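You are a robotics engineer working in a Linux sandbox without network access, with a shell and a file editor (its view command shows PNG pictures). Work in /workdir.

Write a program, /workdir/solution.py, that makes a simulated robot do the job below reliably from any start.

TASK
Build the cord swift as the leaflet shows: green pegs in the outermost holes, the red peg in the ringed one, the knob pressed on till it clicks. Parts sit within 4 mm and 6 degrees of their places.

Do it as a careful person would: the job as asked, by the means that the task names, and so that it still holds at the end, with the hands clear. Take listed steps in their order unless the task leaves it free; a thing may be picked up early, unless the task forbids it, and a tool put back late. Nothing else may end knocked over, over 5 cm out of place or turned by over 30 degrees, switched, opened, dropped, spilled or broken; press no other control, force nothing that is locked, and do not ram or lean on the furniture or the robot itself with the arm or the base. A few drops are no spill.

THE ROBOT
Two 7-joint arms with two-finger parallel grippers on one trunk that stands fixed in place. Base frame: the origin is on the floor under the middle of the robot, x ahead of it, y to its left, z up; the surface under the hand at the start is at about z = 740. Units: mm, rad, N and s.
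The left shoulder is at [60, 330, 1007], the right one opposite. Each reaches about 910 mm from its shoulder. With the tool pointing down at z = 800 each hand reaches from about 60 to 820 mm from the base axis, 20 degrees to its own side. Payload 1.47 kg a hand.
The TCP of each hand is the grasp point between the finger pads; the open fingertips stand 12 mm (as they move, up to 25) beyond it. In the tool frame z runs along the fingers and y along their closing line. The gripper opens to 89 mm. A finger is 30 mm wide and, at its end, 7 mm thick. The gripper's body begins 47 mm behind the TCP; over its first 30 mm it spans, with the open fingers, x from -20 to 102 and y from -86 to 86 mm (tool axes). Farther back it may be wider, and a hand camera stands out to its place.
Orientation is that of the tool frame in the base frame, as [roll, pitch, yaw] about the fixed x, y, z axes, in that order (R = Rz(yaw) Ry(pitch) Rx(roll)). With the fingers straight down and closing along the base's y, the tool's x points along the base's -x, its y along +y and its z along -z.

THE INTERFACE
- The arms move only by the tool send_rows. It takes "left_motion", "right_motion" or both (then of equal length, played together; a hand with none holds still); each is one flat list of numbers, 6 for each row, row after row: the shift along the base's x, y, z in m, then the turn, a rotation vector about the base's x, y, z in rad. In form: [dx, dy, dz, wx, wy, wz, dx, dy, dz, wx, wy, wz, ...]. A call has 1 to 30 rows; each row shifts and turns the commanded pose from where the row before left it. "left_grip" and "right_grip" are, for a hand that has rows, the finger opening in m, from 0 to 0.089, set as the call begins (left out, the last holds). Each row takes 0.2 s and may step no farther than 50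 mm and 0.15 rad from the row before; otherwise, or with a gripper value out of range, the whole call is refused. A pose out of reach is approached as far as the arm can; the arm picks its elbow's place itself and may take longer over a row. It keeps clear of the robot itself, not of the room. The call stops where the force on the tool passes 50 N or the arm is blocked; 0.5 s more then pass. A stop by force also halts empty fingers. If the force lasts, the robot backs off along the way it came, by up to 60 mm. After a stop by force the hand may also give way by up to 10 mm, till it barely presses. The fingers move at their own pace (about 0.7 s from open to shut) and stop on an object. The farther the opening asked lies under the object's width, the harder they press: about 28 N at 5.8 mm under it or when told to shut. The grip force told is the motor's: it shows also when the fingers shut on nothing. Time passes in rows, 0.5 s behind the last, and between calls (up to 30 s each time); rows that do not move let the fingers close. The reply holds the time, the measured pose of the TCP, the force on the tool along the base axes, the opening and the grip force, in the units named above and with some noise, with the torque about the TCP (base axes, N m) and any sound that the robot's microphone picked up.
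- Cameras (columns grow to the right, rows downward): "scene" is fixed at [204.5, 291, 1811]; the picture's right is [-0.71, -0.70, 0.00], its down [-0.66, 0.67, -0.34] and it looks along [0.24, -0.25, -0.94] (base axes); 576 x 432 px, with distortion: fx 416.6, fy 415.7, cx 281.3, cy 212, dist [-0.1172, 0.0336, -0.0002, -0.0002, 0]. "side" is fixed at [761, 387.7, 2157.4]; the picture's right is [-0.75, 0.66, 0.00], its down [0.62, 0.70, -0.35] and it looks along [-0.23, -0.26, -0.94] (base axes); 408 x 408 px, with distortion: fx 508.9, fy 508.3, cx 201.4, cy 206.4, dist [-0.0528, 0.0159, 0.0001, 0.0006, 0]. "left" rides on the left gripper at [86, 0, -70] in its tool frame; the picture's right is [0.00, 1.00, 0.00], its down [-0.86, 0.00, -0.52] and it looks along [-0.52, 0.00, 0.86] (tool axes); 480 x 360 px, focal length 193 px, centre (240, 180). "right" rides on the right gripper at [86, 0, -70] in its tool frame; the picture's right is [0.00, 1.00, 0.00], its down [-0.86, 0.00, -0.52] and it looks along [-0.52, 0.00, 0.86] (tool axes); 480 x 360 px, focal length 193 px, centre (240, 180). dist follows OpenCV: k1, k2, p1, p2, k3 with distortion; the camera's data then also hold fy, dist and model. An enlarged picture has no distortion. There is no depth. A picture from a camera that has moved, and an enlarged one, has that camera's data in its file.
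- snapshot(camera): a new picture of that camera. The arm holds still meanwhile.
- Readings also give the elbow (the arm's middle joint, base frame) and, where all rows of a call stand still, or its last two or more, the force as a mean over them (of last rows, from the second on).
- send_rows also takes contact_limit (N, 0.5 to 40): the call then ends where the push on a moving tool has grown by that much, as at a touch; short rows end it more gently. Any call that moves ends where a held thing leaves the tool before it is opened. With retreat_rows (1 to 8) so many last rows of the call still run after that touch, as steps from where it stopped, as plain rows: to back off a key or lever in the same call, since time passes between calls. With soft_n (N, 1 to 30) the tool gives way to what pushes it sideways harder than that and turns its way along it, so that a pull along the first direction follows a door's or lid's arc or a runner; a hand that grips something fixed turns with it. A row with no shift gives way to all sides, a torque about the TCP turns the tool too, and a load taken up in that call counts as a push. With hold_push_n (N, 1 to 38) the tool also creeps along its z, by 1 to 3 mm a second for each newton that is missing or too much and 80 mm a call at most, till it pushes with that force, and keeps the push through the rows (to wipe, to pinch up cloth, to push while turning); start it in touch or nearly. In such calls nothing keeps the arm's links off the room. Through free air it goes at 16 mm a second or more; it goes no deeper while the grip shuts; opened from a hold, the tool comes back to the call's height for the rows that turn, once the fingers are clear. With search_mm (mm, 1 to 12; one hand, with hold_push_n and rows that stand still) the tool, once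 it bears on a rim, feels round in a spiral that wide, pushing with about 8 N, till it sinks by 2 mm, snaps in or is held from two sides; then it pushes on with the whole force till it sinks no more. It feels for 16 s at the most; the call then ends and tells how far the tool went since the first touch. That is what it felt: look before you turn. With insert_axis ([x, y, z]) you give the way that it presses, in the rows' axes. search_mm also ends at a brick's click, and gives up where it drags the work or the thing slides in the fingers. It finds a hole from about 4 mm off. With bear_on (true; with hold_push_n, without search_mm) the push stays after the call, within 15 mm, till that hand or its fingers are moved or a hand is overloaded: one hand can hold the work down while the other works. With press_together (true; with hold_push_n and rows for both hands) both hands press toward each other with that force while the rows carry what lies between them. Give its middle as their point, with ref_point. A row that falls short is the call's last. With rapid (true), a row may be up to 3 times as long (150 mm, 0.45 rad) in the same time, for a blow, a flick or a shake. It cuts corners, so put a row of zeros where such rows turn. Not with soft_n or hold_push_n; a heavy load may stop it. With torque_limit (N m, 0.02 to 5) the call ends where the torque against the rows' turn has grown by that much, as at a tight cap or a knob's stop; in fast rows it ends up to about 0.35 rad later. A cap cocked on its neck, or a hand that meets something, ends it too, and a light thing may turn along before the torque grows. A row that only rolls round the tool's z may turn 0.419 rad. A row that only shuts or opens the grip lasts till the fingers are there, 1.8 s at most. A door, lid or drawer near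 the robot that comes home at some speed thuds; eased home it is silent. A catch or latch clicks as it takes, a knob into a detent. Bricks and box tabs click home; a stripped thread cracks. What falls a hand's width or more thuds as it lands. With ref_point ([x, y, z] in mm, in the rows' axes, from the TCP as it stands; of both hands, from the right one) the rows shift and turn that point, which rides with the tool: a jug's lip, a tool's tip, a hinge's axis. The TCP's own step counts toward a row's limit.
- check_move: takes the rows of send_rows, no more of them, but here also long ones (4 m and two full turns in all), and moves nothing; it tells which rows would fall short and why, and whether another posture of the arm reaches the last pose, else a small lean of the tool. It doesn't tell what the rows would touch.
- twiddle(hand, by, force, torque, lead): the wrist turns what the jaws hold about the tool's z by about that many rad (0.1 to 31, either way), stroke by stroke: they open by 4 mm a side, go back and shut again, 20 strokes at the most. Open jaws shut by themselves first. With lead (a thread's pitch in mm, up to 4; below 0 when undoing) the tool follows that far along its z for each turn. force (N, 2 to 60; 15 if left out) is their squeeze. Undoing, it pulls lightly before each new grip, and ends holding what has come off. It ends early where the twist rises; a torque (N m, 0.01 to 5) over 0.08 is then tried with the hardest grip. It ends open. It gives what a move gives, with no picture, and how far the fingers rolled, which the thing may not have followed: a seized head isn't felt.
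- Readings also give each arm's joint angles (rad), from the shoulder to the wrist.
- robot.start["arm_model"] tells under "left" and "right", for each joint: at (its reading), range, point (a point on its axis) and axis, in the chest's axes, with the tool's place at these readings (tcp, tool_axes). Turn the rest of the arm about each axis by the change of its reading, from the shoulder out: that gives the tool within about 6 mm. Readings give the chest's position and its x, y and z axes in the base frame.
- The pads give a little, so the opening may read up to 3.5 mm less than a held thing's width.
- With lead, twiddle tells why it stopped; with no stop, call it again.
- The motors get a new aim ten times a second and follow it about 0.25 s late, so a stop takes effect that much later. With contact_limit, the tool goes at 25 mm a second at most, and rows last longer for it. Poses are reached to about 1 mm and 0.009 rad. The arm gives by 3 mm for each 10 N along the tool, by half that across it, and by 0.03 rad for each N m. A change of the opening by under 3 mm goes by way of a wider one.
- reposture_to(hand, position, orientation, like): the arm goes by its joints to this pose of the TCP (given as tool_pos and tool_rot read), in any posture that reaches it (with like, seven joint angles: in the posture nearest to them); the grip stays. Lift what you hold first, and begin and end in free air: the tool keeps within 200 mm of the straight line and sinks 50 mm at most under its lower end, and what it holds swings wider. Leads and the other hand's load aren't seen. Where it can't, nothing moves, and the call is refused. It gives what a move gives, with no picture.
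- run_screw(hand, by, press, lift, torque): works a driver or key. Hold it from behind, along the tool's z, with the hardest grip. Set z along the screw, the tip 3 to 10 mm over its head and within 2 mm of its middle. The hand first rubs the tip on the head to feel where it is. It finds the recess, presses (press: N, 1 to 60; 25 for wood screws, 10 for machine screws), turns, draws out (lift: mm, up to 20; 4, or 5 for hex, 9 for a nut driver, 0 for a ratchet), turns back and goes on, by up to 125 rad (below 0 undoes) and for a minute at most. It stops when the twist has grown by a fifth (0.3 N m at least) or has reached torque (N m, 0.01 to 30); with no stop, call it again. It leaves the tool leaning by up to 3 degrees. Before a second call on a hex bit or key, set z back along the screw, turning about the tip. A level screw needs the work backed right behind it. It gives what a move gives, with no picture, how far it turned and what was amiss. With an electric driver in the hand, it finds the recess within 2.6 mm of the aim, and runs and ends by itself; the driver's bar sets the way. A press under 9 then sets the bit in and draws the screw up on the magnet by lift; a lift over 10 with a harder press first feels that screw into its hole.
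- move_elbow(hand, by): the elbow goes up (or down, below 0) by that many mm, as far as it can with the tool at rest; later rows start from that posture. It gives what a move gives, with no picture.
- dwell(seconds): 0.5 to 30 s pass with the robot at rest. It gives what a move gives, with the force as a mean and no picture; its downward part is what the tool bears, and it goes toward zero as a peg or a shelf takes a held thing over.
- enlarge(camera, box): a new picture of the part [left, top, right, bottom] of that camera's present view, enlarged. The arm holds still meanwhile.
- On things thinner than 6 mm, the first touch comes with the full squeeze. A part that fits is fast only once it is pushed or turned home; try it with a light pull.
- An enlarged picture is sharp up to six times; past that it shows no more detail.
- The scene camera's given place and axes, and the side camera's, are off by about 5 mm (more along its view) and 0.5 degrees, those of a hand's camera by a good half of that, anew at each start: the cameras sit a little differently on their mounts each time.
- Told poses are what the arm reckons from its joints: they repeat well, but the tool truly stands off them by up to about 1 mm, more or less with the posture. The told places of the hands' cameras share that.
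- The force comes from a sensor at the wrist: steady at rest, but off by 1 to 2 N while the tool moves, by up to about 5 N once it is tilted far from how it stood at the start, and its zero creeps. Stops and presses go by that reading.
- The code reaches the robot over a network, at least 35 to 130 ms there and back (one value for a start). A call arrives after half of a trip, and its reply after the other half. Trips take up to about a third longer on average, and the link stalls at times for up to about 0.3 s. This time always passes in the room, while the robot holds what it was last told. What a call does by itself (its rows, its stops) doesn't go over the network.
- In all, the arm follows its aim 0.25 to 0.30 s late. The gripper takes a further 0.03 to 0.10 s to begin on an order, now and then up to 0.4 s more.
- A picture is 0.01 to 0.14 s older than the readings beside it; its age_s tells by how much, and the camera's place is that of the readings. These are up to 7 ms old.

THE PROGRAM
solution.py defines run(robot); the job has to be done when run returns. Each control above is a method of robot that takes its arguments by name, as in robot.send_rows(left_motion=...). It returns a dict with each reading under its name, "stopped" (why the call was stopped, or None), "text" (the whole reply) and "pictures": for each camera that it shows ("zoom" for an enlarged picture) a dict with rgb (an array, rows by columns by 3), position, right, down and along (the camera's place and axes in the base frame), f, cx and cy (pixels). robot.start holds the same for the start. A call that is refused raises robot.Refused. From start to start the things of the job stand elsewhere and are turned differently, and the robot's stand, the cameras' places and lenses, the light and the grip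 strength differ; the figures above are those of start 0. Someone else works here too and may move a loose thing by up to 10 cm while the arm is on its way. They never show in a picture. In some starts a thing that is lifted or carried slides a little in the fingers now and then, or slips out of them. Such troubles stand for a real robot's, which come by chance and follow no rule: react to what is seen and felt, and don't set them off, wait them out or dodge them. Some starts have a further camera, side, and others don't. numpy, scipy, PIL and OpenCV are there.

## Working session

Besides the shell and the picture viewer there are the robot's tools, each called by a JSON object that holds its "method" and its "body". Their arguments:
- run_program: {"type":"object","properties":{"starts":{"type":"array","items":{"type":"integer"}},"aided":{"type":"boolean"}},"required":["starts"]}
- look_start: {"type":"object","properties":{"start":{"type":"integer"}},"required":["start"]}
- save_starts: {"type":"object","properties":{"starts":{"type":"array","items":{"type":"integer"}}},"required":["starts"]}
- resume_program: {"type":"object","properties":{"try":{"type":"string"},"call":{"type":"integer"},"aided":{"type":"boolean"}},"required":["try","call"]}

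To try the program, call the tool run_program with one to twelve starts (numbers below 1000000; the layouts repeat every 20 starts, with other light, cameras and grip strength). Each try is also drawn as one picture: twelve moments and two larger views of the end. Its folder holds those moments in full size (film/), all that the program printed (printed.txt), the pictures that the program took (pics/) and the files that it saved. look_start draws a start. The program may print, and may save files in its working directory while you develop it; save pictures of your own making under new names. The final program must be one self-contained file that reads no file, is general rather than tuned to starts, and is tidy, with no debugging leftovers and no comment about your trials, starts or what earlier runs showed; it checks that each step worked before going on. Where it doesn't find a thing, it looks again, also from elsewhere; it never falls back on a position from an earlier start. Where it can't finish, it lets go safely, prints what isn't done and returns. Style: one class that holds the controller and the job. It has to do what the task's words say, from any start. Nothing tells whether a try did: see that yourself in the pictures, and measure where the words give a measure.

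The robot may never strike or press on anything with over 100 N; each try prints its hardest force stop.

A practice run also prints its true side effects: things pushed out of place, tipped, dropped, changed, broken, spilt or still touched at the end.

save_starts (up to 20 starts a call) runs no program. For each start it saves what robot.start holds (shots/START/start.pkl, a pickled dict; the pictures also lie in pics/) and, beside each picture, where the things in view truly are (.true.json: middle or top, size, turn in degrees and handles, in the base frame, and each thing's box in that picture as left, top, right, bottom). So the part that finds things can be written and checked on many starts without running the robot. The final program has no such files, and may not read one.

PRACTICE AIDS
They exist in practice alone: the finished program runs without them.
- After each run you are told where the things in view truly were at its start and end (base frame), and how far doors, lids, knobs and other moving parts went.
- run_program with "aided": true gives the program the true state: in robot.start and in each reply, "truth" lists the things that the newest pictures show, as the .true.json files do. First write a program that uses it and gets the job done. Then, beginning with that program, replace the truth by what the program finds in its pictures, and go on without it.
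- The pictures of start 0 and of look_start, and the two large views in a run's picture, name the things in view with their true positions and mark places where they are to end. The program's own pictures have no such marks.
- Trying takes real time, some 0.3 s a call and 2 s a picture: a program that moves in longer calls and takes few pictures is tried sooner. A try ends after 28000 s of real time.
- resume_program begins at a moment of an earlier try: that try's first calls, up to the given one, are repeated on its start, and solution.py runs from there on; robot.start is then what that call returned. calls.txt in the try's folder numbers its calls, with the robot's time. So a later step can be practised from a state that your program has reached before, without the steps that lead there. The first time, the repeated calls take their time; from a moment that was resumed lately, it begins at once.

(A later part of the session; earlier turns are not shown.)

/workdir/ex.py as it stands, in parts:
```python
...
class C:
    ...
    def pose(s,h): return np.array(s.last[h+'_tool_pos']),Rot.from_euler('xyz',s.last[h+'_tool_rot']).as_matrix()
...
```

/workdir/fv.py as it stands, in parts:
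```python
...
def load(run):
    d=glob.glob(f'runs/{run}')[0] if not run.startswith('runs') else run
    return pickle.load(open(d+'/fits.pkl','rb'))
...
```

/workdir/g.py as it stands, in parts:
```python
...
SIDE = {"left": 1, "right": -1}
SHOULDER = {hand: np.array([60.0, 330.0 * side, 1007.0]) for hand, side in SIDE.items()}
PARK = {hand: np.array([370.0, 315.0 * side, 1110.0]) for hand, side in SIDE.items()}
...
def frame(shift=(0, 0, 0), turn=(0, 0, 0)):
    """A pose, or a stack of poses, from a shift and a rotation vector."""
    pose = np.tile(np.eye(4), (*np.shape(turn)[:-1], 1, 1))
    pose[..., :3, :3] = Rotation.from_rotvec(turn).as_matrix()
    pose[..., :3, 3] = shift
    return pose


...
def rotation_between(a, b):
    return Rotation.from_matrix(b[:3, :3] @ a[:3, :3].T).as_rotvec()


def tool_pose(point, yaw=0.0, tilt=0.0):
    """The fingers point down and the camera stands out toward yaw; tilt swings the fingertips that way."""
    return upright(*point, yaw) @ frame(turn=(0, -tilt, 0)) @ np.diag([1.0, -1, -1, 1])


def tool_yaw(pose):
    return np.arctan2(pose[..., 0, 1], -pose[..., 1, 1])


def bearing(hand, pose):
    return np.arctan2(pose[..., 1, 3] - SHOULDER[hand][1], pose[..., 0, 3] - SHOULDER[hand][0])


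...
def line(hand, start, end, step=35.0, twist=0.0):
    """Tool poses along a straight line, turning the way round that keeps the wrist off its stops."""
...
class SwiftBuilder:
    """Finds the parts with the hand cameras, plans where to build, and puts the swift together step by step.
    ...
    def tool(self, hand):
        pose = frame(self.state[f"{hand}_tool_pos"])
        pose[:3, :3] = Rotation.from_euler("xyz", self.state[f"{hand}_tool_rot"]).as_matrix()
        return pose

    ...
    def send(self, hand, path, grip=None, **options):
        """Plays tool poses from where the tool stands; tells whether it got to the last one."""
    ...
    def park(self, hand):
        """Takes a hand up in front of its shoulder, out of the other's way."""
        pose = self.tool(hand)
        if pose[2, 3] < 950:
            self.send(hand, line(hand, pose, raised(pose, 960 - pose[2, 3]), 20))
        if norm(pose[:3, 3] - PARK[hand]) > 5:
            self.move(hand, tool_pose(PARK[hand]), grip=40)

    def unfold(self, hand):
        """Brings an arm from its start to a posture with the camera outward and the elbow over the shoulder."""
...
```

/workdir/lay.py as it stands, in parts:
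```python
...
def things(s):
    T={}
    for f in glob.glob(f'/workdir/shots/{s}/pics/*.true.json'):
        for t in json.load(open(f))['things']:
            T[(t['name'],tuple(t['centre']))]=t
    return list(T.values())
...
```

```bash
cd /workdir && python - <<'EOF'
import pickle,numpy as np
from g import *
np.set_printoptions(precision=2,suppress=True,linewidth=200)
M,L=pickle.load(open('runs/017_start18/x.pkl','rb')); t=0
for e in L:
    T=e['T']; b=bearing('left',T@frame((0,0,-247))); lat=(e['el']-SHOULDER['left'])@(-np.sin(b),np.cos(b),0)
    print(e['tag'],f"{e['t']-t:.1f}",T[:3,3].round().astype(int),f"{tool_yaw(T)-b:.1f} lat {lat:.0f} y{e['el'][1]:.0f}",e['q'],e['stop'] or '', (T-e['path'][-1])[:3,3].round(1) if e['tag']=='rp' else ''); t=e['t']
print([l for l in L[7]['text'].split('\n') if not l.startswith(('left','right','truth'))][:5])
EOF
```

```text
unfold 20.1 [ 585  290 1100] 0.1 lat -1 y321 [ 0.09  0.18 -0.01  1.44 -0.    1.52  0.07]  
go 2.0 [ 369  314 1110] 0.0 lat 4 y339 [ 0.07 -0.56 -0.02  2.14 -0.01  1.55  0.06]  
go 3.4 [575  28 890] 1.0 lat 26 y259 [ 0.31  0.51  0.27  1.6  -0.15  1.06  1.09]  
go 1.1 [574  28 959] 1.0 lat 22 y262 [ 0.32  0.45  0.28  1.48 -0.13  1.23  1.08]  
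go 1.4 [ 519  107 1001] 0.8 lat 8 y300 [ 0.19  0.12  0.28  1.81 -0.03  1.22  0.82]  
go 1.4 [ 462  184 1041] 0.6 lat -10 y320 [ 0.13 -0.17  0.2   2.01  0.03  1.31  0.53]  
go 1.3 [ 407  263 1083] 0.3 lat -11 y333 [ 0.09 -0.42  0.08  2.12  0.03  1.44  0.26]  
go 1.0 [ 369  314 1110] 0.0 lat 4 y340 [ 0.08 -0.56 -0.02  2.14 -0.01  1.56  0.05]  
rp 0.9 [ 370  314 1110] 0.0 lat -0 y335 [ 0.05 -0.55  0.    2.14  0.    1.56  0.04]  [0.3 0.  0.2]
go 1.4 [ 410  257 1065] -0.1 lat -5 y339 [ 0.16 -0.41  0.04  2.16  0.01  1.4  -0.16]  
go 1.2 [ 451  200 1023] -0.4 lat -5 y330 [ 0.24 -0.23  0.07  2.12  0.02  1.25 -0.38]  
go 1.4 [492 143 978] -0.6 lat -0 y309 [ 0.3  -0.    0.11  2.01  0.    1.13 -0.61]  
go 1.4 [533  86 934] -0.9 lat 9 y283 [ 0.33  0.24  0.16  1.84 -0.04  1.06 -0.85]  
go 1.2 [575  27 890] -1.2 lat 21 y254 [ 0.36  0.5   0.21  1.59 -0.12  1.06 -1.09]  
rp 1.1 [575  27 890] -1.2 lat 2 y238 [ 0.52  0.5   0.02  1.59 -0.01  1.05 -1.16]  [ 0.3 -0.1  0.5]
go 1.0 [574  28 959] -1.2 lat 3 y245 [ 0.51  0.44  0.03  1.48 -0.01  1.23 -1.16]  
go 1.2 [532  86 990] -0.9 lat -1 y279 [ 0.5   0.2  -0.02  1.74  0.    1.21 -0.89]  
go 1.3 [ 493  143 1019] -0.6 lat 1 y313 [ 0.47 -0.03 -0.06  1.92 -0.    1.24 -0.61]  
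go 1.2 [ 451  200 1050] -0.4 lat 5 y339 [ 0.41 -0.22 -0.08  2.04 -0.02  1.34 -0.34]  
go 1.2 [ 411  258 1079] -0.1 lat 18 y361 [ 0.36 -0.41 -0.13  2.12 -0.05  1.43 -0.09]  
go 1.4 [ 370  316 1111] 0.0 lat 29 y364 [ 0.24 -0.56 -0.14  2.14 -0.07  1.56  0.13]  
rp 1.1 [ 369  315 1111] 0.0 lat 3 y338 [ 0.07 -0.55 -0.02  2.13 -0.01  1.56  0.05]  [-0.2 -0.2 -0.1]
go 1.4 [ 399  319 1052] 0.4 lat -6 y327 [-0.01 -0.48  0.04  2.25  0.01  1.36  0.36]  
go 1.2 [430 322 995] 0.7 lat -9 y322 [-0.07 -0.35  0.08  2.31  0.04  1.19  0.68]  
go 1.3 [460 325 937] 1.1 lat -8 y322 [-0.13 -0.2   0.13  2.35  0.03  0.99  1.03]  
go 1.2 [490 329 880] 1.4 lat -1 y329 [-0.15 -0.01  0.15  2.32  0.01  0.83  1.38]  
go 0.9 [500 330 860] 1.5 lat 3 y333 [-0.15  0.06  0.15  2.31 -0.01  0.78  1.51]  
rp 1.0 [500 330 860] 1.5 lat 2 y332 [-0.15  0.06  0.15  2.31 -0.01  0.78  1.51]  [-0.6 -0.1 -0.2]
go 1.3 [500 330 859] 1.1 lat 3 y333 [-0.16  0.06  0.16  2.31 -0.01  0.78  1.15]  
go 1.2 [500 331 860] 0.8 lat 3 y333 [-0.17  0.06  0.17  2.31 -0.01  0.78  0.78]  
go 1.2 [500 329 860] 0.4 lat 3 y333 [-0.17  0.05  0.17  2.31 -0.01  0.78  0.43]  
go 1.3 [500 330 860] 0.1 lat 3 y333 [-0.18  0.06  0.18  2.31 -0.01  0.78  0.07]  
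go 1.3 [499 331 860] -0.3 lat 3 y333 [-0.19  0.05  0.19  2.31 -0.01  0.77 -0.29]  
go 1.2 [500 330 860] -0.7 lat 3 y333 [-0.2   0.06  0.2   2.31 -0.01  0.78 -0.66]  
go 1.3 [500 330 860] -1.0 lat 3 y333 [-0.2   0.05  0.21  2.31 -0.02  0.77 -1.  ]  
go 1.2 [500 330 860] -1.4 lat 4 y334 [-0.21  0.06  0.21  2.31 -0.02  0.78 -1.37]  
go 0.8 [500 330 861] -1.5 lat 3 y333 [-0.21  0.06  0.22  2.31 -0.02  0.79 -1.48]  
rp 1.1 [500 330 861] -1.5 lat 3 y333 [-0.21  0.06  0.22  2.31 -0.02  0.79 -1.48]  [ 0.  -0.1 -0.1]
go 1.3 [531 248 869] -1.1 lat 8 y327 [-0.13  0.13  0.27  2.21  0.08  0.76 -1.09]  
go 1.2 [565 168 878] -0.6 lat 14 y316 [-0.01  0.2   0.29  2.12  0.09  0.65 -0.64]  
go 1.4 [596  85 886] -0.1 lat 17 y292 [ 0.19  0.3   0.24  2.02 -0.05  0.5  -0.09]  
go 2.0 [629   6 894] 0.4 lat 9 y243 [ 0.51  0.45  0.04  1.8  -0.31  0.5   0.56]  
go 1.2 [649 -50 899] 0.7 lat -2 y197 [ 0.71  0.6  -0.1   1.56 -0.42  0.62  0.94]  
rp 1.8 [649 -51 899] 0.7 lat -18 y184 [ 0.83  0.61 -0.24  1.57 -0.3   0.59  0.87]  [-0.4 -0.3  0.1]
go 1.0 [650 -49 959] 0.7 lat -14 y197 [ 0.81  0.54 -0.22  1.5  -0.27  0.73  0.81]  
rp 2.5 [ 370  315 1110] 0.0 lat -102 y232 [-0.62 -0.64  0.44  2.13  0.26  1.6  -0.25]  [-0.3  0.   0.1]
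go 1.2 [ 420  300 1090] 0.1 lat -97 y240 [-0.62 -0.56  0.52  2.15  0.28  1.41 -0.19]  
go 1.9 [ 590  284 1089] 0.1 lat -58 y273 [-0.7  -0.29  0.73  2.13  0.26  0.69 -0.1 ]  
go 2.4 [ 621   40 1091] 0.6 lat -71 y216 [-1.46 -0.33  1.88  1.78  0.    0.68  0.53]  
go 1.5 [ 519   50 1090] 0.6 lat -39 y257 [-1.4  -0.17  1.9   1.67  0.06  1.24  0.5 ]  
go 2.6 [ 370  316 1111] 0.0 lat 210 y541 [-1.81  0.92  2.43  2.09 -0.56  1.8   0.71]  
up 1.8 [ 370  315 1111] 0.1 lat 42 y377 [-2.81  0.56  2.94  2.13 -0.11  1.57  0.17]  
up 0.9 [ 371  315 1110] 0.1 lat 43 y378 [-2.8   0.56  2.94  2.13 -0.11  1.57  0.17]  
up 0.9 [ 371  315 1110] 0.1 lat 43 y378 [-2.8   0.56  2.94  2.13 -0.11  1.57  0.17]  
go 3.0 [501 200 900] -0.9 lat -12 y299 [-2.13 -0.07  2.41  2.19  0.06  0.91 -0.95]  
go 2.6 [ 368  314 1110] 0.1 lat 103 y438 [-2.42  0.64  2.7   2.13 -0.26  1.61  0.35]  
up 1.1 [ 369  315 1110] 0.0 lat 82 y417 [-2.55  0.61  2.78  2.13 -0.21  1.59  0.28]  
up 1.1 [ 369  315 1110] 0.0 lat 51 y386 [-2.75  0.58  2.91  2.14 -0.13  1.57  0.19]  
['clock: 31.7', 'chest position: [-0.3, -0.0, 1007.0]', 'chest axes: [[1.0, 0.0, 0.0001], [0.0, 1.0, 0.0], [-0.0001, 0.0, 1.0]]']
```

```bash
cd /workdir && cat > x1.py <<'EOF'

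import pickle
def run(robot):
    B=SwiftBuilder(robot); L=[]
    def rec(tag,path=None):
        L.append(dict(tag=tag,h=h,q=np.array(B.state[h+'_joint angles']),el=np.array(B.state[h+'_elbow']),T=B.tool(h),path=path,t=B.state['clock'],stop=B.state['stopped'],text=B.state['text']))
    def go(goal,n=30):
        tw=SIDE[h]*B.state[h+'_joint angles'][6]; P=line(h,B.tool(h),goal,35,tw)
        for i in range(0,len(P),n): B.send(h,P[i:i+n]); rec('go',P[i:i+n])
    def rp(T,like):
        B.state=robot.reposture_to(hand=h,position=T[:3,3].tolist(),orientation=Rotation.from_matrix(T[:3,:3]).as_euler('xyz').tolist(),like=[float(x) for x in like]); rec('rp',[T])
    def level():
        q=np.array(B.state[h+'_joint angles']); T=B.tool(h); b=bearing(h,T@frame((0,0,-247)))
        rp(T,[-SIDE[h]*b,q[1],0,*q[3:]])
    B.mind_elbow=lambda h:None
    for h in SIDE: B.unfold(h); rec('unfold'); B.park(h)
    for h,s in SIDE.items():
        P=tool_pose(PARK[h]); go(P)
        for rep in range(2):
            for x,y,t in ((420,300,.1),(590,285,.55),(620,40,.65),(520,50,.2)):
                go(tool_pose((x,y*s,1090),0,t))
                if rep: level()
            go(P); level()
        for k in range(3):
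            for x,y,z,w in ((450,330,900,0),(450,0,900,-1),(700,0,900,0),(700,330,900,1)): go(tool_pose((x,y*s,z),w*s))
        go(tool_pose((480,330*s,900))); level(); level()
        go(tool_pose((480,200*s,900),1.6*s,.7)); level(); go(tool_pose((500,200*s,900),-1.6*s,.7)); level(); go(P); level()
    pickle.dump((robot.start['arm_model'],L),open('x.pkl','wb'))
EOF
cat g.py x1.py > solution.py
```

```text
(no output)
```

{"method": "run_program", "body": {"starts": [18], "aided": true}}

```text
start 18: the program ran to its end; ended at 187 s after 84 calls; force stops 1, the hardest at 50 N; side effects: none; picture: runs/018_start18/film.png
truly, at the start (base frame, mm): pale swift foot middle [651.0, 62.0, 754.0], turned 179.0 degrees; dark swift foot middle [689.0, 355.0, 754.0], turned 16.0 degrees; white spacer middle [660.0, 246.0, 750.0], turned -121.0 degrees; pale swift arm middle [643.0, 452.0, 750.0], turned -177.0 degrees; dark swift arm middle [633.0, -25.0, 750.0], turned -5.0 degrees; long green peg middle [434.0, -180.0, 803.0], turned -108.0 degrees; long green peg middle [480.0, -194.0, 803.0], turned -108.0 degrees; long green peg middle [571.0, -223.0, 803.0], turned -108.0 degrees; long green peg middle [617.0, -237.0, 803.0], turned -108.0 degrees; short red peg middle [525.0, -209.0, 778.0], turned -108.0 degrees; brass collar middle [521.0, 357.0, 745.0], turned 80.0 degrees; steel axle middle [663.0, -252.0, 792.0], turned -108.0 degrees; yellow ball knob middle [714.0, 126.0, 754.0], turned -145.0 degrees; peg block middle [548.0, -216.0, 754.0], turned -18.0 degrees
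truly, at the end (base frame, mm): pale swift foot middle [651.0, 62.0, 754.0], turned 179.0 degrees; dark swift foot middle [689.0, 355.0, 754.0], turned 16.0 degrees; white spacer middle [660.0, 246.0, 750.0], turned -121.0 degrees; pale swift arm middle [643.0, 452.0, 750.0], turned -177.0 degrees; dark swift arm middle [633.0, -25.0, 750.0], turned -5.0 degrees; long green peg middle [434.0, -180.0, 803.0], turned -108.0 degrees; long green peg middle [480.0, -194.0, 803.0], turned -108.0 degrees; long green peg middle [571.0, -223.0, 803.0], turned -108.0 degrees; long green peg middle [617.0, -237.0, 803.0], turned -108.0 degrees; short red peg middle [525.0, -209.0, 778.0], turned -108.0 degrees; brass collar middle [521.0, 357.0, 745.0], turned 80.0 degrees; steel axle middle [663.0, -252.0, 792.0], turned -108.0 degrees; yellow ball knob middle [714.0, 126.0, 754.0], turned -145.0 degrees; peg block middle [548.0, -216.0, 754.0], turned -18.0 degrees
```

```bash
cd /workdir && python - <<'EOF'
import pickle,numpy as np
from g import *
np.set_printoptions(precision=2,suppress=True,linewidth=200)
M,L=pickle.load(open('runs/018_start18/x.pkl','rb')); t=0
for i,e in enumerate(L):
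    h=e['h'];T=e['T']; b=bearing(h,T@frame((0,0,-247))); lat=(e['el']-SHOULDER[h])@(-np.sin(b),np.cos(b),0)
    if h=='left' or e['tag']=='rp' or (i+1<len(L) and L[i+1]['tag']=='rp'): print(e['tag'],f"{e['t']-t:.1f}",T[:3,3].round().astype(int),f"lat {lat:.0f}",e['q'][[0,1,2,4,6]],e['stop'] or '')
    t=e['t']
EOF
```

```text
unfold 9.1 [ 585  290 1101] lat -0 [ 0.08  0.18 -0.01  0.01  0.07] 
go 3.7 [ 370  314 1110] lat 3 [ 0.07 -0.55 -0.01 -0.01  0.06] 
go 1.0 [ 420  300 1090] lat -0 [ 0.08 -0.47  0.   -0.    0.08] 
go 1.8 [ 590  285 1090] lat -2 [ 0.06 -0.21  0.04 -0.07  0.15] 
go 2.2 [ 621   40 1090] lat 17 [ 0.23  0.13  0.35 -0.58  0.89] 
go 1.5 [ 520   50 1091] lat 6 [ 0.21  0.06  0.4  -0.14  0.63] 
go 2.4 [ 370  315 1109] lat -1 [ 0.04 -0.55  0.01  0.    0.04] 
rp 0.9 [ 370  316 1109] lat -1 [ 0.04 -0.55  0.01 -0.    0.04] 
go 1.0 [ 420  299 1091] lat -6 [ 0.05 -0.48  0.04  0.01  0.07] 
rp 0.9 [ 419  299 1091] lat -1 [ 0.08 -0.48  0.01 -0.    0.09] 
go 1.6 [ 590  285 1090] lat -2 [ 0.06 -0.21  0.04 -0.07  0.14] 
rp 0.9 [ 590  285 1090] lat -2 [ 0.06 -0.21  0.04 -0.07  0.14] 
go 2.2 [ 620   40 1091] lat 16 [ 0.24  0.14  0.35 -0.56  0.89] 
rp 1.2 [ 621   40 1091] lat 5 [ 0.56  0.13  0.   -0.49  0.84] 
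go 1.5 [ 519   49 1091] lat 1 [ 0.55  0.06  0.05 -0.12  0.63] 
rp 0.8 [ 519   50 1090] lat 2 [ 0.55  0.07  0.05 -0.12  0.63] 
go 2.5 [ 369  314 1110] lat 53 [ 0.4  -0.58 -0.24 -0.13  0.19] 
rp 1.2 [ 369  314 1109] lat 9 [ 0.11 -0.56 -0.04 -0.02  0.07] 
go 2.0 [450 330 900] lat 5 [ 0.09 -0.18 -0.09 -0.01  0.01] 
go 2.7 [450   0 900] lat 14 [ 0.46  0.21  0.26 -0.07 -0.24] 
go 2.6 [690   0 899] lat 0 [ 0.48  1.19  0.03 -0.03  0.45] 
go 2.7 [699 329 900] lat -19 [ 0.13  0.65 -0.18  0.12  0.94] 
go 2.6 [450 331 900] lat 6 [ 0.12 -0.17 -0.12 -0.04  0.03] 
go 2.7 [449   0 900] lat 13 [ 0.48  0.21  0.24 -0.06 -0.25] 
go 2.5 [691   0 900] lat 1 [ 0.48  1.16  0.   -0.01  0.45] 
go 2.7 [699 330 900] lat -23 [ 0.16  0.66 -0.23  0.15  0.92] 
go 2.7 [450 331 900] lat 9 [ 0.16 -0.18 -0.16 -0.04  0.04] 
go 2.6 [451   0 899] lat 10 [ 0.52  0.22  0.19 -0.05 -0.26] 
go 2.6 [690   0 901] lat -0 [ 0.49  1.19 -0.05  0.04  0.44] 
go 2.7 [700 329 899] lat -26 [ 0.18  0.66 -0.26  0.17  0.91] 
go 2.5 [480 330 900] lat 4 [ 0.18 -0.08 -0.18 -0.02  0.02] 
rp 1.1 [480 330 900] lat -0 [ 0.01 -0.08 -0.01  0.    0.01] 
rp 0.8 [480 330 900] lat -0 [ 0.01 -0.08 -0.01  0.    0.01] 
go 3.6 [480 199 900] lat 38 [ 0.13  0.32  0.5  -0.68  2.51] 
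rp 1.4 [480 199 900] lat 3 [ 0.57  0.28  0.02 -0.57  2.43] 
go 6.5 [499 199 900] lat 86 [ 2.52 -0.7  -2.39 -2.84  1.36] 
rp 3.6 [499 199 900] lat -4 [-0.01  0.57 -0.14 -2.28  0.92] 
go 3.7 [ 370  314 1110] lat -27 [-1.23 -0.12  1.15 -3.02  3.05] 
rp 1.1 [ 369  314 1110] lat -71 [-1.54 -0.3   1.25 -2.85  2.83] 
go 3.2 [ 371 -315 1110] lat -1 [ 0.06 -0.55 -0.01 -0.    0.05] 
rp 0.8 [ 371 -315 1110] lat -1 [ 0.06 -0.55 -0.01 -0.    0.05] 
go 1.1 [ 421 -300 1090] lat 3 [ 0.06 -0.47  0.02  0.    0.08] 
rp 0.8 [ 421 -300 1090] lat 3 [ 0.06 -0.47  0.02  0.    0.08] 
go 2.7 [ 590 -286 1089] lat 3 [ 0.04 -0.21  0.05 -0.07  0.13] 
rp 0.8 [ 590 -286 1089] lat 3 [ 0.04 -0.21  0.05 -0.07  0.13] 
go 2.3 [ 620  -40 1091] lat -16 [ 0.22  0.13  0.36 -0.57  0.89] 
rp 1.2 [ 620  -40 1092] lat -4 [ 0.56  0.12 -0.   -0.5   0.85] 
go 1.6 [ 519  -50 1090] lat -1 [ 0.55  0.07  0.05 -0.12  0.63] 
rp 0.8 [ 520  -50 1090] lat -1 [ 0.55  0.07  0.05 -0.12  0.63] 
go 2.6 [ 370 -316 1110] lat -51 [ 0.39 -0.58 -0.24 -0.13  0.19] 
rp 1.2 [ 369 -315 1111] lat -9 [ 0.11 -0.56 -0.04 -0.02  0.07] 
go 3.0 [ 480 -345  902] lat -4 [ 0.16 -0.07 -0.19 -0.01  0.01] 
rp 1.9 [ 481 -344  901] lat -4 [ 0.16 -0.07 -0.19 -0.01  0.02] 
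rp 1.0 [ 481 -344  901] lat -4 [ 0.16 -0.07 -0.19 -0.01  0.02] 
go 3.7 [ 481 -200  900] lat -24 [ 0.29  0.29  0.33 -0.64  2.48] 
rp 1.2 [ 481 -200  899] lat -2 [ 0.58  0.28  0.   -0.56  2.42] 
go 6.0 [ 484 -196  903] lat -91 [ 1.92 -0.33 -1.92 -2.47  1.62] stopped in row 23 (right hand): the arm was blocked (hand on something outside); the commanded pose is now the measured one
rp 3.3 [ 483 -196  903] lat -20 [-0.26  0.12  0.12 -1.92  1.1 ] 
go 2.7 [ 371 -315 1110] lat 29 [-1.26 -0.13  1.18 -3.03  3.05] 
rp 1.1 [ 370 -315 1110] lat 74 [-1.56 -0.32  1.26 -2.84  2.83] 
```

```bash
cd /workdir && cat > ik.py <<'EOF'
# offline model of the arm's controller: min-norm IK
import numpy as np
from g import frame,inv,rotation_between,norm
class Arm:
    def __init__(s,m,chest=(0,0,1007)):
        s.at=np.array(m['at']); s.p=np.array(m['point'])+chest; s.a=np.array(m['axis']); s.a/=norm(s.a,axis=1)[:,None]; s.rng=np.array(m['range'])
        s.T=frame(np.array(m['tcp'])+chest); s.T[:3,:3]=np.array(m['tool_axes']).T; s.q=s.at.copy()
    def fk(s,q):
        R=frame(np.zeros((7,3)),s.a*(q-s.at)[:,None]); R[:,:3,3]=s.p-np.einsum('nij,nj->ni',R[:,:3,:3],s.p)
        M=np.eye(4); P=[];A=[]
        for i in range(7): P.append(M[:3,:3]@s.p[i]+M[:3,3]); A.append(M[:3,:3]@s.a[i]); M=M@R[i]
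        return M@s.T,np.array(P),np.array(A)
    def solve(s,G,q,like=None,n=3):
        for _ in range(n):
            T,P,A=s.fk(q); J=np.c_[np.cross(A,T[:3,3]-P)/1000,A].T; e=np.r_[(G-T)[:3,3]/1000,rotation_between(T,G)]
            Jp=J.T@inv(J@J.T+1e-5*np.eye(6)); d=Jp@e
            if like is not None: d=d+.5*(np.eye(7)-Jp@J)@(like-q)
            q=q+d*min(1,.3/abs(d).max())
        return q
    def play(s,path):
        out=[]
        for G in path:
            T=s.fk(s.q)[0]; r=rotation_between(T,G)
            for t in (.34,.67,1):
                H=frame((0,0,0),r*t)@T; H[:3,3]=T[:3,3]+(G-T)[:3,3]*t; s.q=s.solve(H,s.q,n=2)
            out.append((s.q.copy(),s.fk(s.q)[1]))
        return out
if __name__=='__main__':
    import pickle; np.set_printoptions(precision=2,suppress=True,linewidth=200)
    for run in ('017','018'):
        M,L=pickle.load(open(f'runs/{run}_start18/x.pkl','rb')); E=[]
        for a,b in zip(L,L[1:]):
            h=b.get('h','left')
            if b['tag']=='go' and a.get('h','left')==h:
                A=Arm(M[h]); A.q=a['q'].copy(); q,P=A.play(b['path'])[-1]; E.append((norm(P[3]-b['el']),abs(q-b['q']).max(),abs(a['q']-b['q'])[2]))
        print(np.array(E).T)
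EOF
python ik.py; python - <<'EOF'
import pickle,numpy as np
np.set_printoptions(precision=2,suppress=True,linewidth=200)
for s in range(20):
    S=pickle.load(open(f'/workdir/shots/{s}/start.pkl','rb')); print(s,*[f"{np.array(S[h+'_tool_pos']).round().astype(int)} q{np.array(S[h+'_joint angles'])[[0,1,2,4,6]]} e{S[h+'_elbow'][1]:.0f}" for h in('left','right')])
EOF
```

```text
[[  1.64   0.89   1.4    1.3    0.75   0.51   0.34   0.65   1.68   0.9    0.66   1.29   1.25   0.28   1.26   1.55   4.14   0.87   2.27   1.64   1.26   0.43   0.7    0.93   0.69   0.63   0.46   0.54
    0.61   0.78   0.4    0.89   0.5    0.42   0.96   0.81   1.44   0.99   4.24   0.66 144.68   2.29   0.48   8.5    7.89]
 [  0.01   0.     0.01   0.01   0.     0.01   0.01   0.     0.     0.01   0.     0.01   0.01   0.01   0.01   0.01   0.04   0.01   0.01   0.01   0.01   0.01   0.     0.     0.01   0.     0.     0.
    0.01   0.01   0.     0.01   0.     0.01   0.01   0.01   0.01   0.     0.01   0.01   0.97   0.02   0.     0.42   0.04]
 [  0.01   0.29   0.01   0.     0.07   0.12   0.1    0.04   0.03   0.04   0.05   0.05   0.01   0.05   0.04   0.02   0.04   0.01   0.05   0.05   0.05   0.02   0.     0.01   0.01   0.01   0.01   0.01
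    0.01   0.01   0.01   0.     0.06   0.02   0.06   0.2    0.14   0.02   0.08   0.21   1.15   0.02   0.53   0.53   0.29]]
[[  1.35   0.45   1.     2.79   0.22   1.73   0.42   0.88   1.23   5.32   0.52   0.7   17.42 286.29   0.86   1.29  23.54   1.48   1.5    2.14  17.88 285.97   1.49   1.67  21.78  28.75   1.17   0.75
    0.34   1.73   1.14   2.18   1.17   0.67   0.52   2.7    0.58   1.    27.95   6.48  31.8    2.23  34.8    5.84   3.7    1.59  18.53 286.16   2.52   1.66 144.74  25.29]
 [  0.01   0.01   0.01   0.02   0.     0.     0.01   0.01   0.01   0.03   0.01   0.01   0.11   1.86   0.01   0.01   0.14   0.01   0.01   0.02   0.11   1.85   0.01   0.01   0.18   1.44   0.01   0.
    0.01   0.01   0.     0.01   0.01   0.     0.01   0.02   0.01   0.01   0.17   0.03   0.12   0.01   0.21   0.03   0.05   0.01   0.11   1.85   0.04   0.01   0.62   0.95]
 [  0.01   0.03   0.32   0.04   0.39   0.03   0.03   0.31   0.05   0.29   0.05   0.36   0.23   0.22   0.07   0.35   0.23   0.23   0.07   0.36   0.24   0.21   0.08   0.51   2.41   1.29   0.03   0.02
    0.31   0.04   0.38   0.02   0.03   0.31   0.05   0.28   0.05   0.35   0.23   0.23   0.06   0.38   0.22   0.23   0.05   0.38   0.25   0.23   0.06   0.52   1.92   1.06]]
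0 [ 451  103 1041] q[ 0.48 -0.09  0.04  0.   -2.62] e316 [ 383 -260 1095] q[ 1.3  -0.75 -0.7  -0.46 -2.43] e-504
1 [ 432  166 1032] q[ 0.69 -0.25 -0.25 -0.06 -2.67] e355 [ 436 -155 1040] q[ 1.45 -0.36 -0.87 -0.28 -2.46] e-407
2 [ 416  202 1026] q[ 0.67 -0.35 -0.28 -0.1  -2.71] e375 [ 367 -135 1087] q[ 1.04 -0.42 -0.37 -0.15 -2.43] e-405
3 [ 431  170 1058] q[ 0.69 -0.26 -0.25 -0.07 -2.67] e357 [ 428 -178 1012] q[ 1.43 -0.46 -0.88 -0.36 -2.43] e-434
4 [ 414  206 1053] q[ 0.66 -0.37 -0.27 -0.1  -2.71] e377 [ 424 -184 1036] q[ 1.42 -0.49 -0.85 -0.37 -2.43] e-441
5 [ 385   72 1061] q[ 0.7  -0.22 -0.02 -0.01 -2.47] e339 [ 406 -348 1066] q[-1.07 -0.68  0.73  0.43  2.66] e-179
6 [ 412  211 1024] q[ 0.66 -0.38 -0.29 -0.11 -2.72] e379 [ 460 -656 1003] q[-0.63  0.13 -0.06  0.01  2.45] e-386
7 [ 442  137 1007] q[ 0.7  -0.16 -0.22 -0.04 -2.64] e337 [ 543 -249  998] q[-1.18  0.51  1.59 -0.53 -2.58] e-441
8 [445 129 992] q[ 0.76 -0.14 -0.26 -0.04 -2.63] e333 [ 341 -616 1050] q[-0.95 -0.27  0.14  0.04  2.31] e-303
9 [ 451  101 1046] q[ 0.48 -0.09  0.04  0.01 -2.62] e316 [ 310 -643 1003] q[-0.73 -0.26 -0.15 -0.04  2.28] e-320
10 [ 426  180 1026] q[ 0.68 -0.29 -0.26 -0.08 -2.69] e362 [ 436 -155 1002] q[ 1.45 -0.35 -0.9  -0.29 -2.46] e-404
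11 [ 584  290 1011] q[ 2.09 -0.58 -1.69 -0.59 -2.66] e448 [ 445 -126 1039] q[ 0.82 -0.15 -0.3  -0.05 -2.62] e-337
12 [ 425  184 1048] q[ 1.08 -0.36 -0.59 -0.21 -2.57] e400 [ 379 -572 1080] q[-0.84 -0.27  0.16  0.04  2.45] e-304
13 [ 440  264 1027] q[ 1.27 -0.55 -0.89 -0.43 -2.59] e462 [ 379 -572 1112] q[-0.82 -0.26  0.15  0.04  2.46] e-307
14 [ 442  139 1026] q[ 0.7  -0.18 -0.22 -0.04 -2.64] e340 [ 421 -194 1062] q[ 1.42 -0.53 -0.83 -0.38 -2.42] e-451
15 [ 408  217 1094] q[ 0.93 -0.43 -0.47 -0.19 -2.64] e409 [ 517 -220  986] q[-1.26  0.44  1.68 -0.46 -2.55] e-427
16 [ 494  -28 1054] q[ 0.56  0.3   0.17 -0.05 -2.42] e251 [ 458 -448 1052] q[-1.44 -0.42  0.95  0.35  2.55] e-232
17 [ 436  154 1058] q[ 0.7  -0.23 -0.24 -0.05 -2.66] e349 [ 391 -249 1056] q[ 1.3  -0.72 -0.75 -0.47 -2.42] e-499
18 [446 277 987] q[ 1.34 -0.59 -1.   -0.51 -2.56] e477 [ 443 -134 1036] q[ 0.96 -0.19 -0.45 -0.08 -2.6 ] e-349
19 [ 441  139 1009] q[ 0.7  -0.17 -0.22 -0.04 -2.64] e339 [ 408 -218 1033] q[ 1.37 -0.63 -0.82 -0.45 -2.41] e-479
```

{"method": "save_starts", "body": {"starts": [25,27,36,47]}}

```text
shots/25: start.pkl, pics/000_scene.true.json, pics/000_right.true.json, pics/000_left.true.json, pics/000_side.true.json
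shots/27: start.pkl, pics/000_scene.true.json, pics/000_right.true.json, pics/000_left.true.json, pics/000_side.true.json
shots/36: start.pkl, pics/000_scene.true.json, pics/000_right.true.json, pics/000_left.true.json, pics/000_side.true.json
shots/47: start.pkl, pics/000_scene.true.json, pics/000_right.true.json, pics/000_left.true.json, pics/000_side.true.json
```

```bash
cd /workdir && python - <<'EOF'
import pickle,numpy as np
from ik import *
from g import *
np.set_printoptions(precision=2,suppress=True,linewidth=200)
for s in (5,25,7,27,47,16,36):
    S=pickle.load(open(f'/workdir/shots/{s}/start.pkl','rb')); print(s,*[f"{np.array(S[h+'_tool_pos']).round().astype(int)} q{np.array(S[h+'_joint angles'])[[0,1,2,4,6]]} e{S[h+'_elbow'][1]:.0f}" for h in('left','right')])
# simulate the unfold
for s in range(20):
    S=pickle.load(open(f'/workdir/shots/{s}/start.pkl','rb')); A=Arm(S['arm_model']['left']); h='left'; ys=[]
    for g in ((400,280,1100),(550,280,1100)):
        o=A.play(line(h,A.fk(A.q)[0],tool_pose(g),35,A.q[6])); ys.append(round(max(P[3][1] for q,P in o)))
    t,p=pickle.load(open(f'v/scene{s}.pkl','rb'))
    print(s,'wall',round(t.pose[1,3]+t.size[1]/2),round(S['left_elbow'][1]),ys,A.q[[0,1,2]],end=' | ' if s%2==0 else '\n')
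EOF
```

```text
5 [ 385   72 1061] q[ 0.7  -0.22 -0.02 -0.01 -2.47] e339 [ 406 -348 1066] q[-1.07 -0.68  0.73  0.43  2.66] e-179
25 [ 389   49 1075] q[ 0.62 -0.16  0.08  0.01 -2.44] e324 [ 274 -669 1020] q[-0.95 -0.26 -0.05 -0.01  2.15] e-311
7 [ 442  137 1007] q[ 0.7  -0.16 -0.22 -0.04 -2.64] e337 [ 543 -249  998] q[-1.18  0.51  1.59 -0.53 -2.58] e-441
27 [ 454   87 1030] q[ 0.49 -0.05  0.06  0.   -2.59] e310 [ 421 -192 1086] q[ 1.43 -0.51 -0.81 -0.36 -2.44] e-446
47 [ 445  127 1038] q[ 1.01 -0.17 -0.49 -0.08 -2.59] e346 [ 385 -258 1086] q[ 1.3  -0.75 -0.72 -0.46 -2.43] e-504
16 [ 494  -28 1054] q[ 0.56  0.3   0.17 -0.05 -2.42] e251 [ 458 -448 1052] q[-1.44 -0.42  0.95  0.35  2.55] e-232
36 [ 538    8 1015] q[ 0.24  0.38  0.45 -0.16 -2.45] e272 [ 372 -382 1085] q[-1.03 -0.7   0.58  0.36  2.58] e-182
0 wall 578 316 [337, 325] [-0.04  0.06  0.15] | 1 wall 576 355 [361, 335] [ 0.11  0.06 -0.01]
2 wall 627 375 [374, 330] [0.05 0.06 0.05] | 3 wall 579 357 [362, 335] [ 0.11  0.06 -0.01]
4 wall 576 377 [376, 329] [0.04 0.06 0.06] | 5 wall 480 339 [354, 329] [0.04 0.06 0.06]
6 wall 627 379 [378, 329] [0.04 0.06 0.06] | 7 wall 480 337 [358, 339] [ 0.14  0.06 -0.04]
8 wall 579 333 [362, 344] [ 0.2   0.06 -0.1 ] | 9 wall 528 316 [337, 325] [-0.04  0.06  0.14]
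10 wall 627 362 [364, 333] [0.09 0.06 0.02] | 11 wall 579 448 [443, 412] [ 0.86  0.08 -0.8 ]
12 wall 629 400 [401, 364] [ 0.4   0.06 -0.31] | 13 wall 627 462 [458, 378] [ 0.54  0.06 -0.46]
14 wall 629 340 [358, 339] [ 0.14  0.06 -0.04] | 15 wall 576 409 [407, 350] [ 0.26  0.06 -0.16]
16 wall 483 251 [345, 338] [ 0.13  0.06 -0.03] | 17 wall 579 349 [359, 337] [ 0.13  0.06 -0.03]
18 wall 675 477 [473, 383] [ 0.59  0.06 -0.51] | 19 wall 576 339 [358, 338] [ 0.14  0.06 -0.04]
```

```bash
cd /workdir && python - <<'EOF'
from lay import things
for s in (5,25,7,27,47,16,36):
    print(s,[(t['name'].replace('swift ','')[:9],[round(x) for x in t['centre'][:2]],round(t['yaw'])) for t in sorted(things(s),key=lambda t:t['name']) if any(k in t['name'] for k in('pale swift foot','block','leaflet','knob'))])
EOF
python - <<'EOF'
import cv2,numpy as np
ims=[cv2.resize(cv2.imread(f'/workdir/shots/{s}/pics/000_scene.png'),(480,360)) for s in (5,25,16,7,27,36)]
cv2.imwrite('/workdir/v/a.png',np.vstack([np.hstack(ims[:3]),np.hstack(ims[3:])]))
EOF
```

```text
5 [('pale foot', [502, -105], -82), ('peg block', [564, -391], 8), ('yellow ba', [414, -79], 7)]
25 [('pale foot', [502, -105], -82), ('yellow ba', [414, -79], 7)]
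7 [('cord leaf', [850, 52], -97), ('pale foot', [613, 0], 66), ('peg block', [623, -419], -25), ('yellow ba', [406, 85], 83)]
27 [('cord leaf', [850, 52], -97), ('pale foot', [613, 0], 66), ('peg block', [623, -419], -25), ('yellow ba', [406, 85], 83)]
47 [('pale foot', [613, 0], 66), ('peg block', [623, -419], -25), ('yellow ba', [406, 85], 83)]
16 [('cord leaf', [884, -2], -97), ('pale foot', [561, -218], 176), ('peg block', [637, -406], 2), ('yellow ba', [361, -443], 13)]
36 [('cord leaf', [884, -1], -97), ('pale foot', [561, -217], 176), ('peg block', [638, -406], 2), ('yellow ba', [361, -442], 13)]
```

View /workdir/v/a.png

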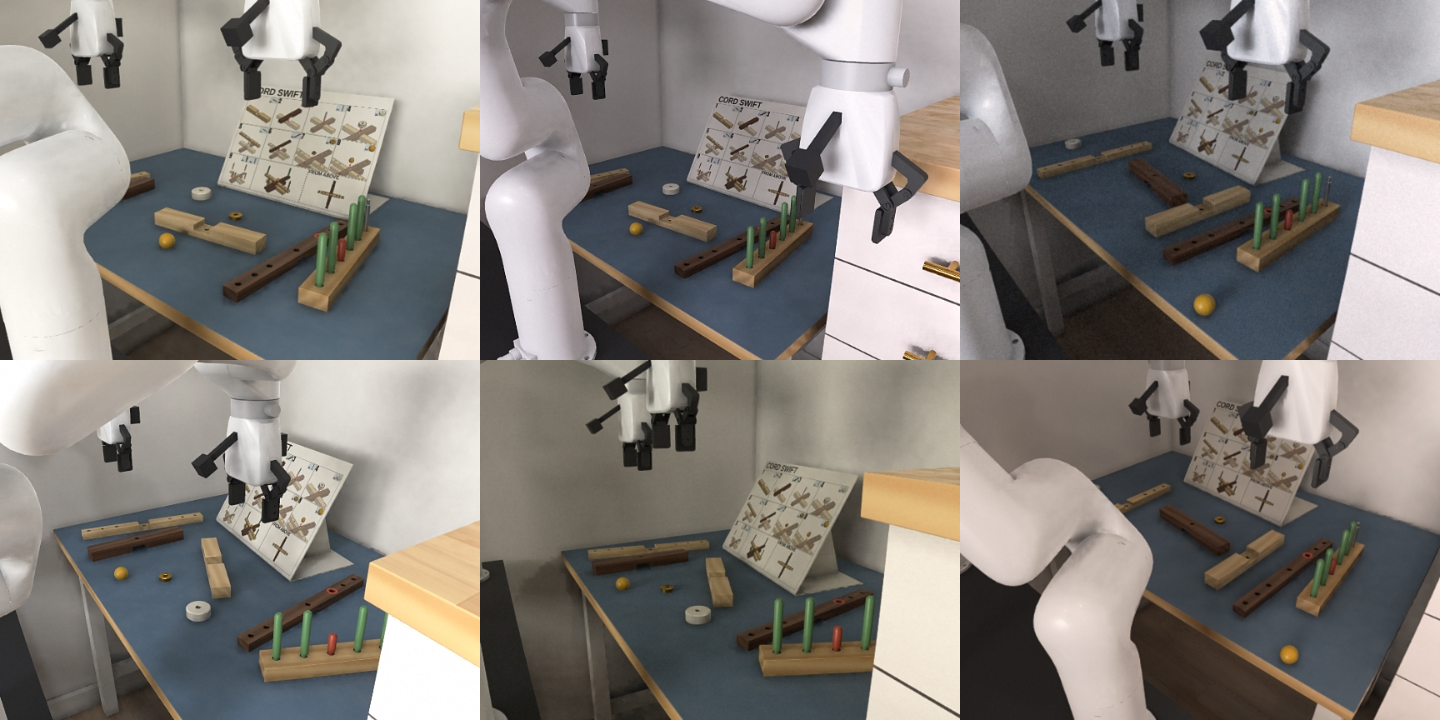

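{"method": "save_starts", "body": {"starts": [100,101,102,103,104,105,106,107,108,109,110,111,112,113,114,115,116,117,118,119]}}

```text
shots/100: start.pkl, pics/000_scene.true.json, pics/000_right.true.json, pics/000_left.true.json, pics/000_side.true.json
shots/101: start.pkl, pics/000_scene.true.json, pics/000_right.true.json, pics/000_left.true.json, pics/000_side.true.json
shots/102: start.pkl, pics/000_scene.true.json, pics/000_right.true.json, pics/000_left.true.json, pics/000_side.true.json
shots/103: start.pkl, pics/000_scene.true.json, pics/000_right.true.json, pics/000_left.true.json, pics/000_side.true.json
shots/104: start.pkl, pics/000_scene.true.json, pics/000_right.true.json, pics/000_left.true.json, pics/000_side.true.json
shots/105: start.pkl, pics/000_scene.true.json, pics/000_right.true.json, pics/000_left.true.json, pics/000_side.true.json
shots/106: start.pkl, pics/000_scene.true.json, pics/000_right.true.json, pics/000_left.true.json, pics/000_side.true.json
shots/107: start.pkl, pics/000_scene.true.json, pics/000_right.true.json, pics/000_left.true.json, pics/000_side.true.json
shots/108: start.pkl, pics/000_scene.true.json, pics/000_right.true.json, pics/000_left.true.json, pics/000_side.true.json
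shots/109: start.pkl, pics/000_scene.true.json, pics/000_right.true.json, pics/000_left.true.json, pics/000_side.true.json
shots/110: start.pkl, pics/000_scene.true.json, pics/000_right.true.json, pics/000_left.true.json, pics/000_side.true.json
shots/111: start.pkl, pics/000_scene.true.json, pics/000_right.true.json, pics/000_left.true.json, pics/000_side.true.json
shots/112: start.pkl, pics/000_scene.true.json, pics/000_right.true.json, pics/000_left.true.json, pics/000_side.true.json
shots/113: start.pkl, pics/000_scene.true.json, pics/000_right.true.json, pics/000_left.true.json, pics/000_side.true.json
shots/114: start.pkl, pics/000_scene.true.json, pics/000_right.true.json, pics/000_left.true.json, pics/000_side.true.json
shots/115: start.pkl, pics/000_scene.true.json, pics/000_right.true.json, pics/000_left.true.json, pics/000_side.true.json
shots/116: start.pkl, pics/000_scene.true.json, pics/000_right.true.json, pics/000_left.true.json, pics/000_side.true.json
shots/117: start.pkl, pics/000_scene.true.json, pics/000_right.true.json, pics/000_left.true.json, pics/000_side.true.json
shots/118: start.pkl, pics/000_scene.true.json, pics/000_right.true.json, pics/000_left.true.json, pics/000_side.true.json
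shots/119: start.pkl, pics/000_scene.true.json, pics/000_right.true.json, pics/000_left.true.json, pics/000_side.true.json
```

{"method": "save_starts", "body": {"starts": [120,121,122,123,124,125,126,127,128,129,130,131,132,133,134,135,136,137,138,139]}}

```text
shots/120: start.pkl, pics/000_scene.true.json, pics/000_right.true.json, pics/000_left.true.json, pics/000_side.true.json
shots/121: start.pkl, pics/000_scene.true.json, pics/000_right.true.json, pics/000_left.true.json, pics/000_side.true.json
shots/122: start.pkl, pics/000_scene.true.json, pics/000_right.true.json, pics/000_left.true.json, pics/000_side.true.json
shots/123: start.pkl, pics/000_scene.true.json, pics/000_right.true.json, pics/000_left.true.json, pics/000_side.true.json
shots/124: start.pkl, pics/000_scene.true.json, pics/000_right.true.json, pics/000_left.true.json, pics/000_side.true.json
shots/125: start.pkl, pics/000_scene.true.json, pics/000_right.true.json, pics/000_left.true.json, pics/000_side.true.json
shots/126: start.pkl, pics/000_scene.true.json, pics/000_right.true.json, pics/000_left.true.json, pics/000_side.true.json
shots/127: start.pkl, pics/000_scene.true.json, pics/000_right.true.json, pics/000_left.true.json, pics/000_side.true.json
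shots/128: start.pkl, pics/000_scene.true.json, pics/000_right.true.json, pics/000_left.true.json, pics/000_side.true.json
shots/129: start.pkl, pics/000_scene.true.json, pics/000_right.true.json, pics/000_left.true.json, pics/000_side.true.json
shots/130: start.pkl, pics/000_scene.true.json, pics/000_right.true.json, pics/000_left.true.json, pics/000_side.true.json
shots/131: start.pkl, pics/000_scene.true.json, pics/000_right.true.json, pics/000_left.true.json, pics/000_side.true.json
shots/132: start.pkl, pics/000_scene.true.json, pics/000_right.true.json, pics/000_left.true.json, pics/000_side.true.json
shots/133: start.pkl, pics/000_scene.true.json, pics/000_right.true.json, pics/000_left.true.json, pics/000_side.true.json
shots/134: start.pkl, pics/000_scene.true.json, pics/000_right.true.json, pics/000_left.true.json, pics/000_side.true.json
shots/135: start.pkl, pics/000_scene.true.json, pics/000_right.true.json, pics/000_left.true.json, pics/000_side.true.json
shots/136: start.pkl, pics/000_scene.true.json, pics/000_right.true.json, pics/000_left.true.json, pics/000_side.true.json
shots/137: start.pkl, pics/000_scene.true.json, pics/000_right.true.json, pics/000_left.true.json, pics/000_side.true.json
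shots/138: start.pkl, pics/000_scene.true.json, pics/000_right.true.json, pics/000_left.true.json, pics/000_side.true.json
shots/139: start.pkl, pics/000_scene.true.json, pics/000_right.true.json, pics/000_left.true.json, pics/000_side.true.json
```

{"method": "save_starts", "body": {"starts": [145,147,156,165,167,176,185,187,196,149,169,189,158,178,198,151,171,153,146,152]}}

```text
shots/145: start.pkl, pics/000_scene.true.json, pics/000_right.true.json, pics/000_left.true.json, pics/000_side.true.json
shots/147: start.pkl, pics/000_scene.true.json, pics/000_right.true.json, pics/000_left.true.json, pics/000_side.true.json
shots/156: start.pkl, pics/000_scene.true.json, pics/000_right.true.json, pics/000_left.true.json, pics/000_side.true.json
shots/165: start.pkl, pics/000_scene.true.json, pics/000_right.true.json, pics/000_left.true.json, pics/000_side.true.json
shots/167: start.pkl, pics/000_scene.true.json, pics/000_right.true.json, pics/000_left.true.json, pics/000_side.true.json
shots/176: start.pkl, pics/000_scene.true.json, pics/000_right.true.json, pics/000_left.true.json, pics/000_side.true.json
shots/185: start.pkl, pics/000_scene.true.json, pics/000_right.true.json, pics/000_left.true.json, pics/000_side.true.json
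shots/187: start.pkl, pics/000_scene.true.json, pics/000_right.true.json, pics/000_left.true.json, pics/000_side.true.json
shots/196: start.pkl, pics/000_scene.true.json, pics/000_right.true.json, pics/000_left.true.json, pics/000_side.true.json
shots/149: start.pkl, pics/000_scene.true.json, pics/000_right.true.json, pics/000_left.true.json, pics/000_side.true.json
shots/169: start.pkl, pics/000_scene.true.json, pics/000_right.true.json, pics/000_left.true.json, pics/000_side.true.json
shots/189: start.pkl, pics/000_scene.true.json, pics/000_right.true.json, pics/000_left.true.json, pics/000_side.true.json
shots/158: start.pkl, pics/000_scene.true.json, pics/000_right.true.json, pics/000_left.true.json, pics/000_side.true.json
shots/178: start.pkl, pics/000_scene.true.json, pics/000_right.true.json, pics/000_left.true.json, pics/000_side.true.json
shots/198: start.pkl, pics/000_scene.true.json, pics/000_right.true.json, pics/000_left.true.json, pics/000_side.true.json
shots/151: start.pkl, pics/000_scene.true.json, pics/000_right.true.json, pics/000_left.true.json, pics/000_side.true.json
shots/171: start.pkl, pics/000_scene.true.json, pics/000_right.true.json, pics/000_left.true.json, pics/000_side.true.json
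shots/153: start.pkl, pics/000_scene.true.json, pics/000_right.true.json, pics/000_left.true.json, pics/000_side.true.json
shots/146: start.pkl, pics/000_scene.true.json, pics/000_right.true.json, pics/000_left.true.json, pics/000_side.true.json
shots/152: start.pkl, pics/000_scene.true.json, pics/000_right.true.json, pics/000_left.true.json, pics/000_side.true.json
```

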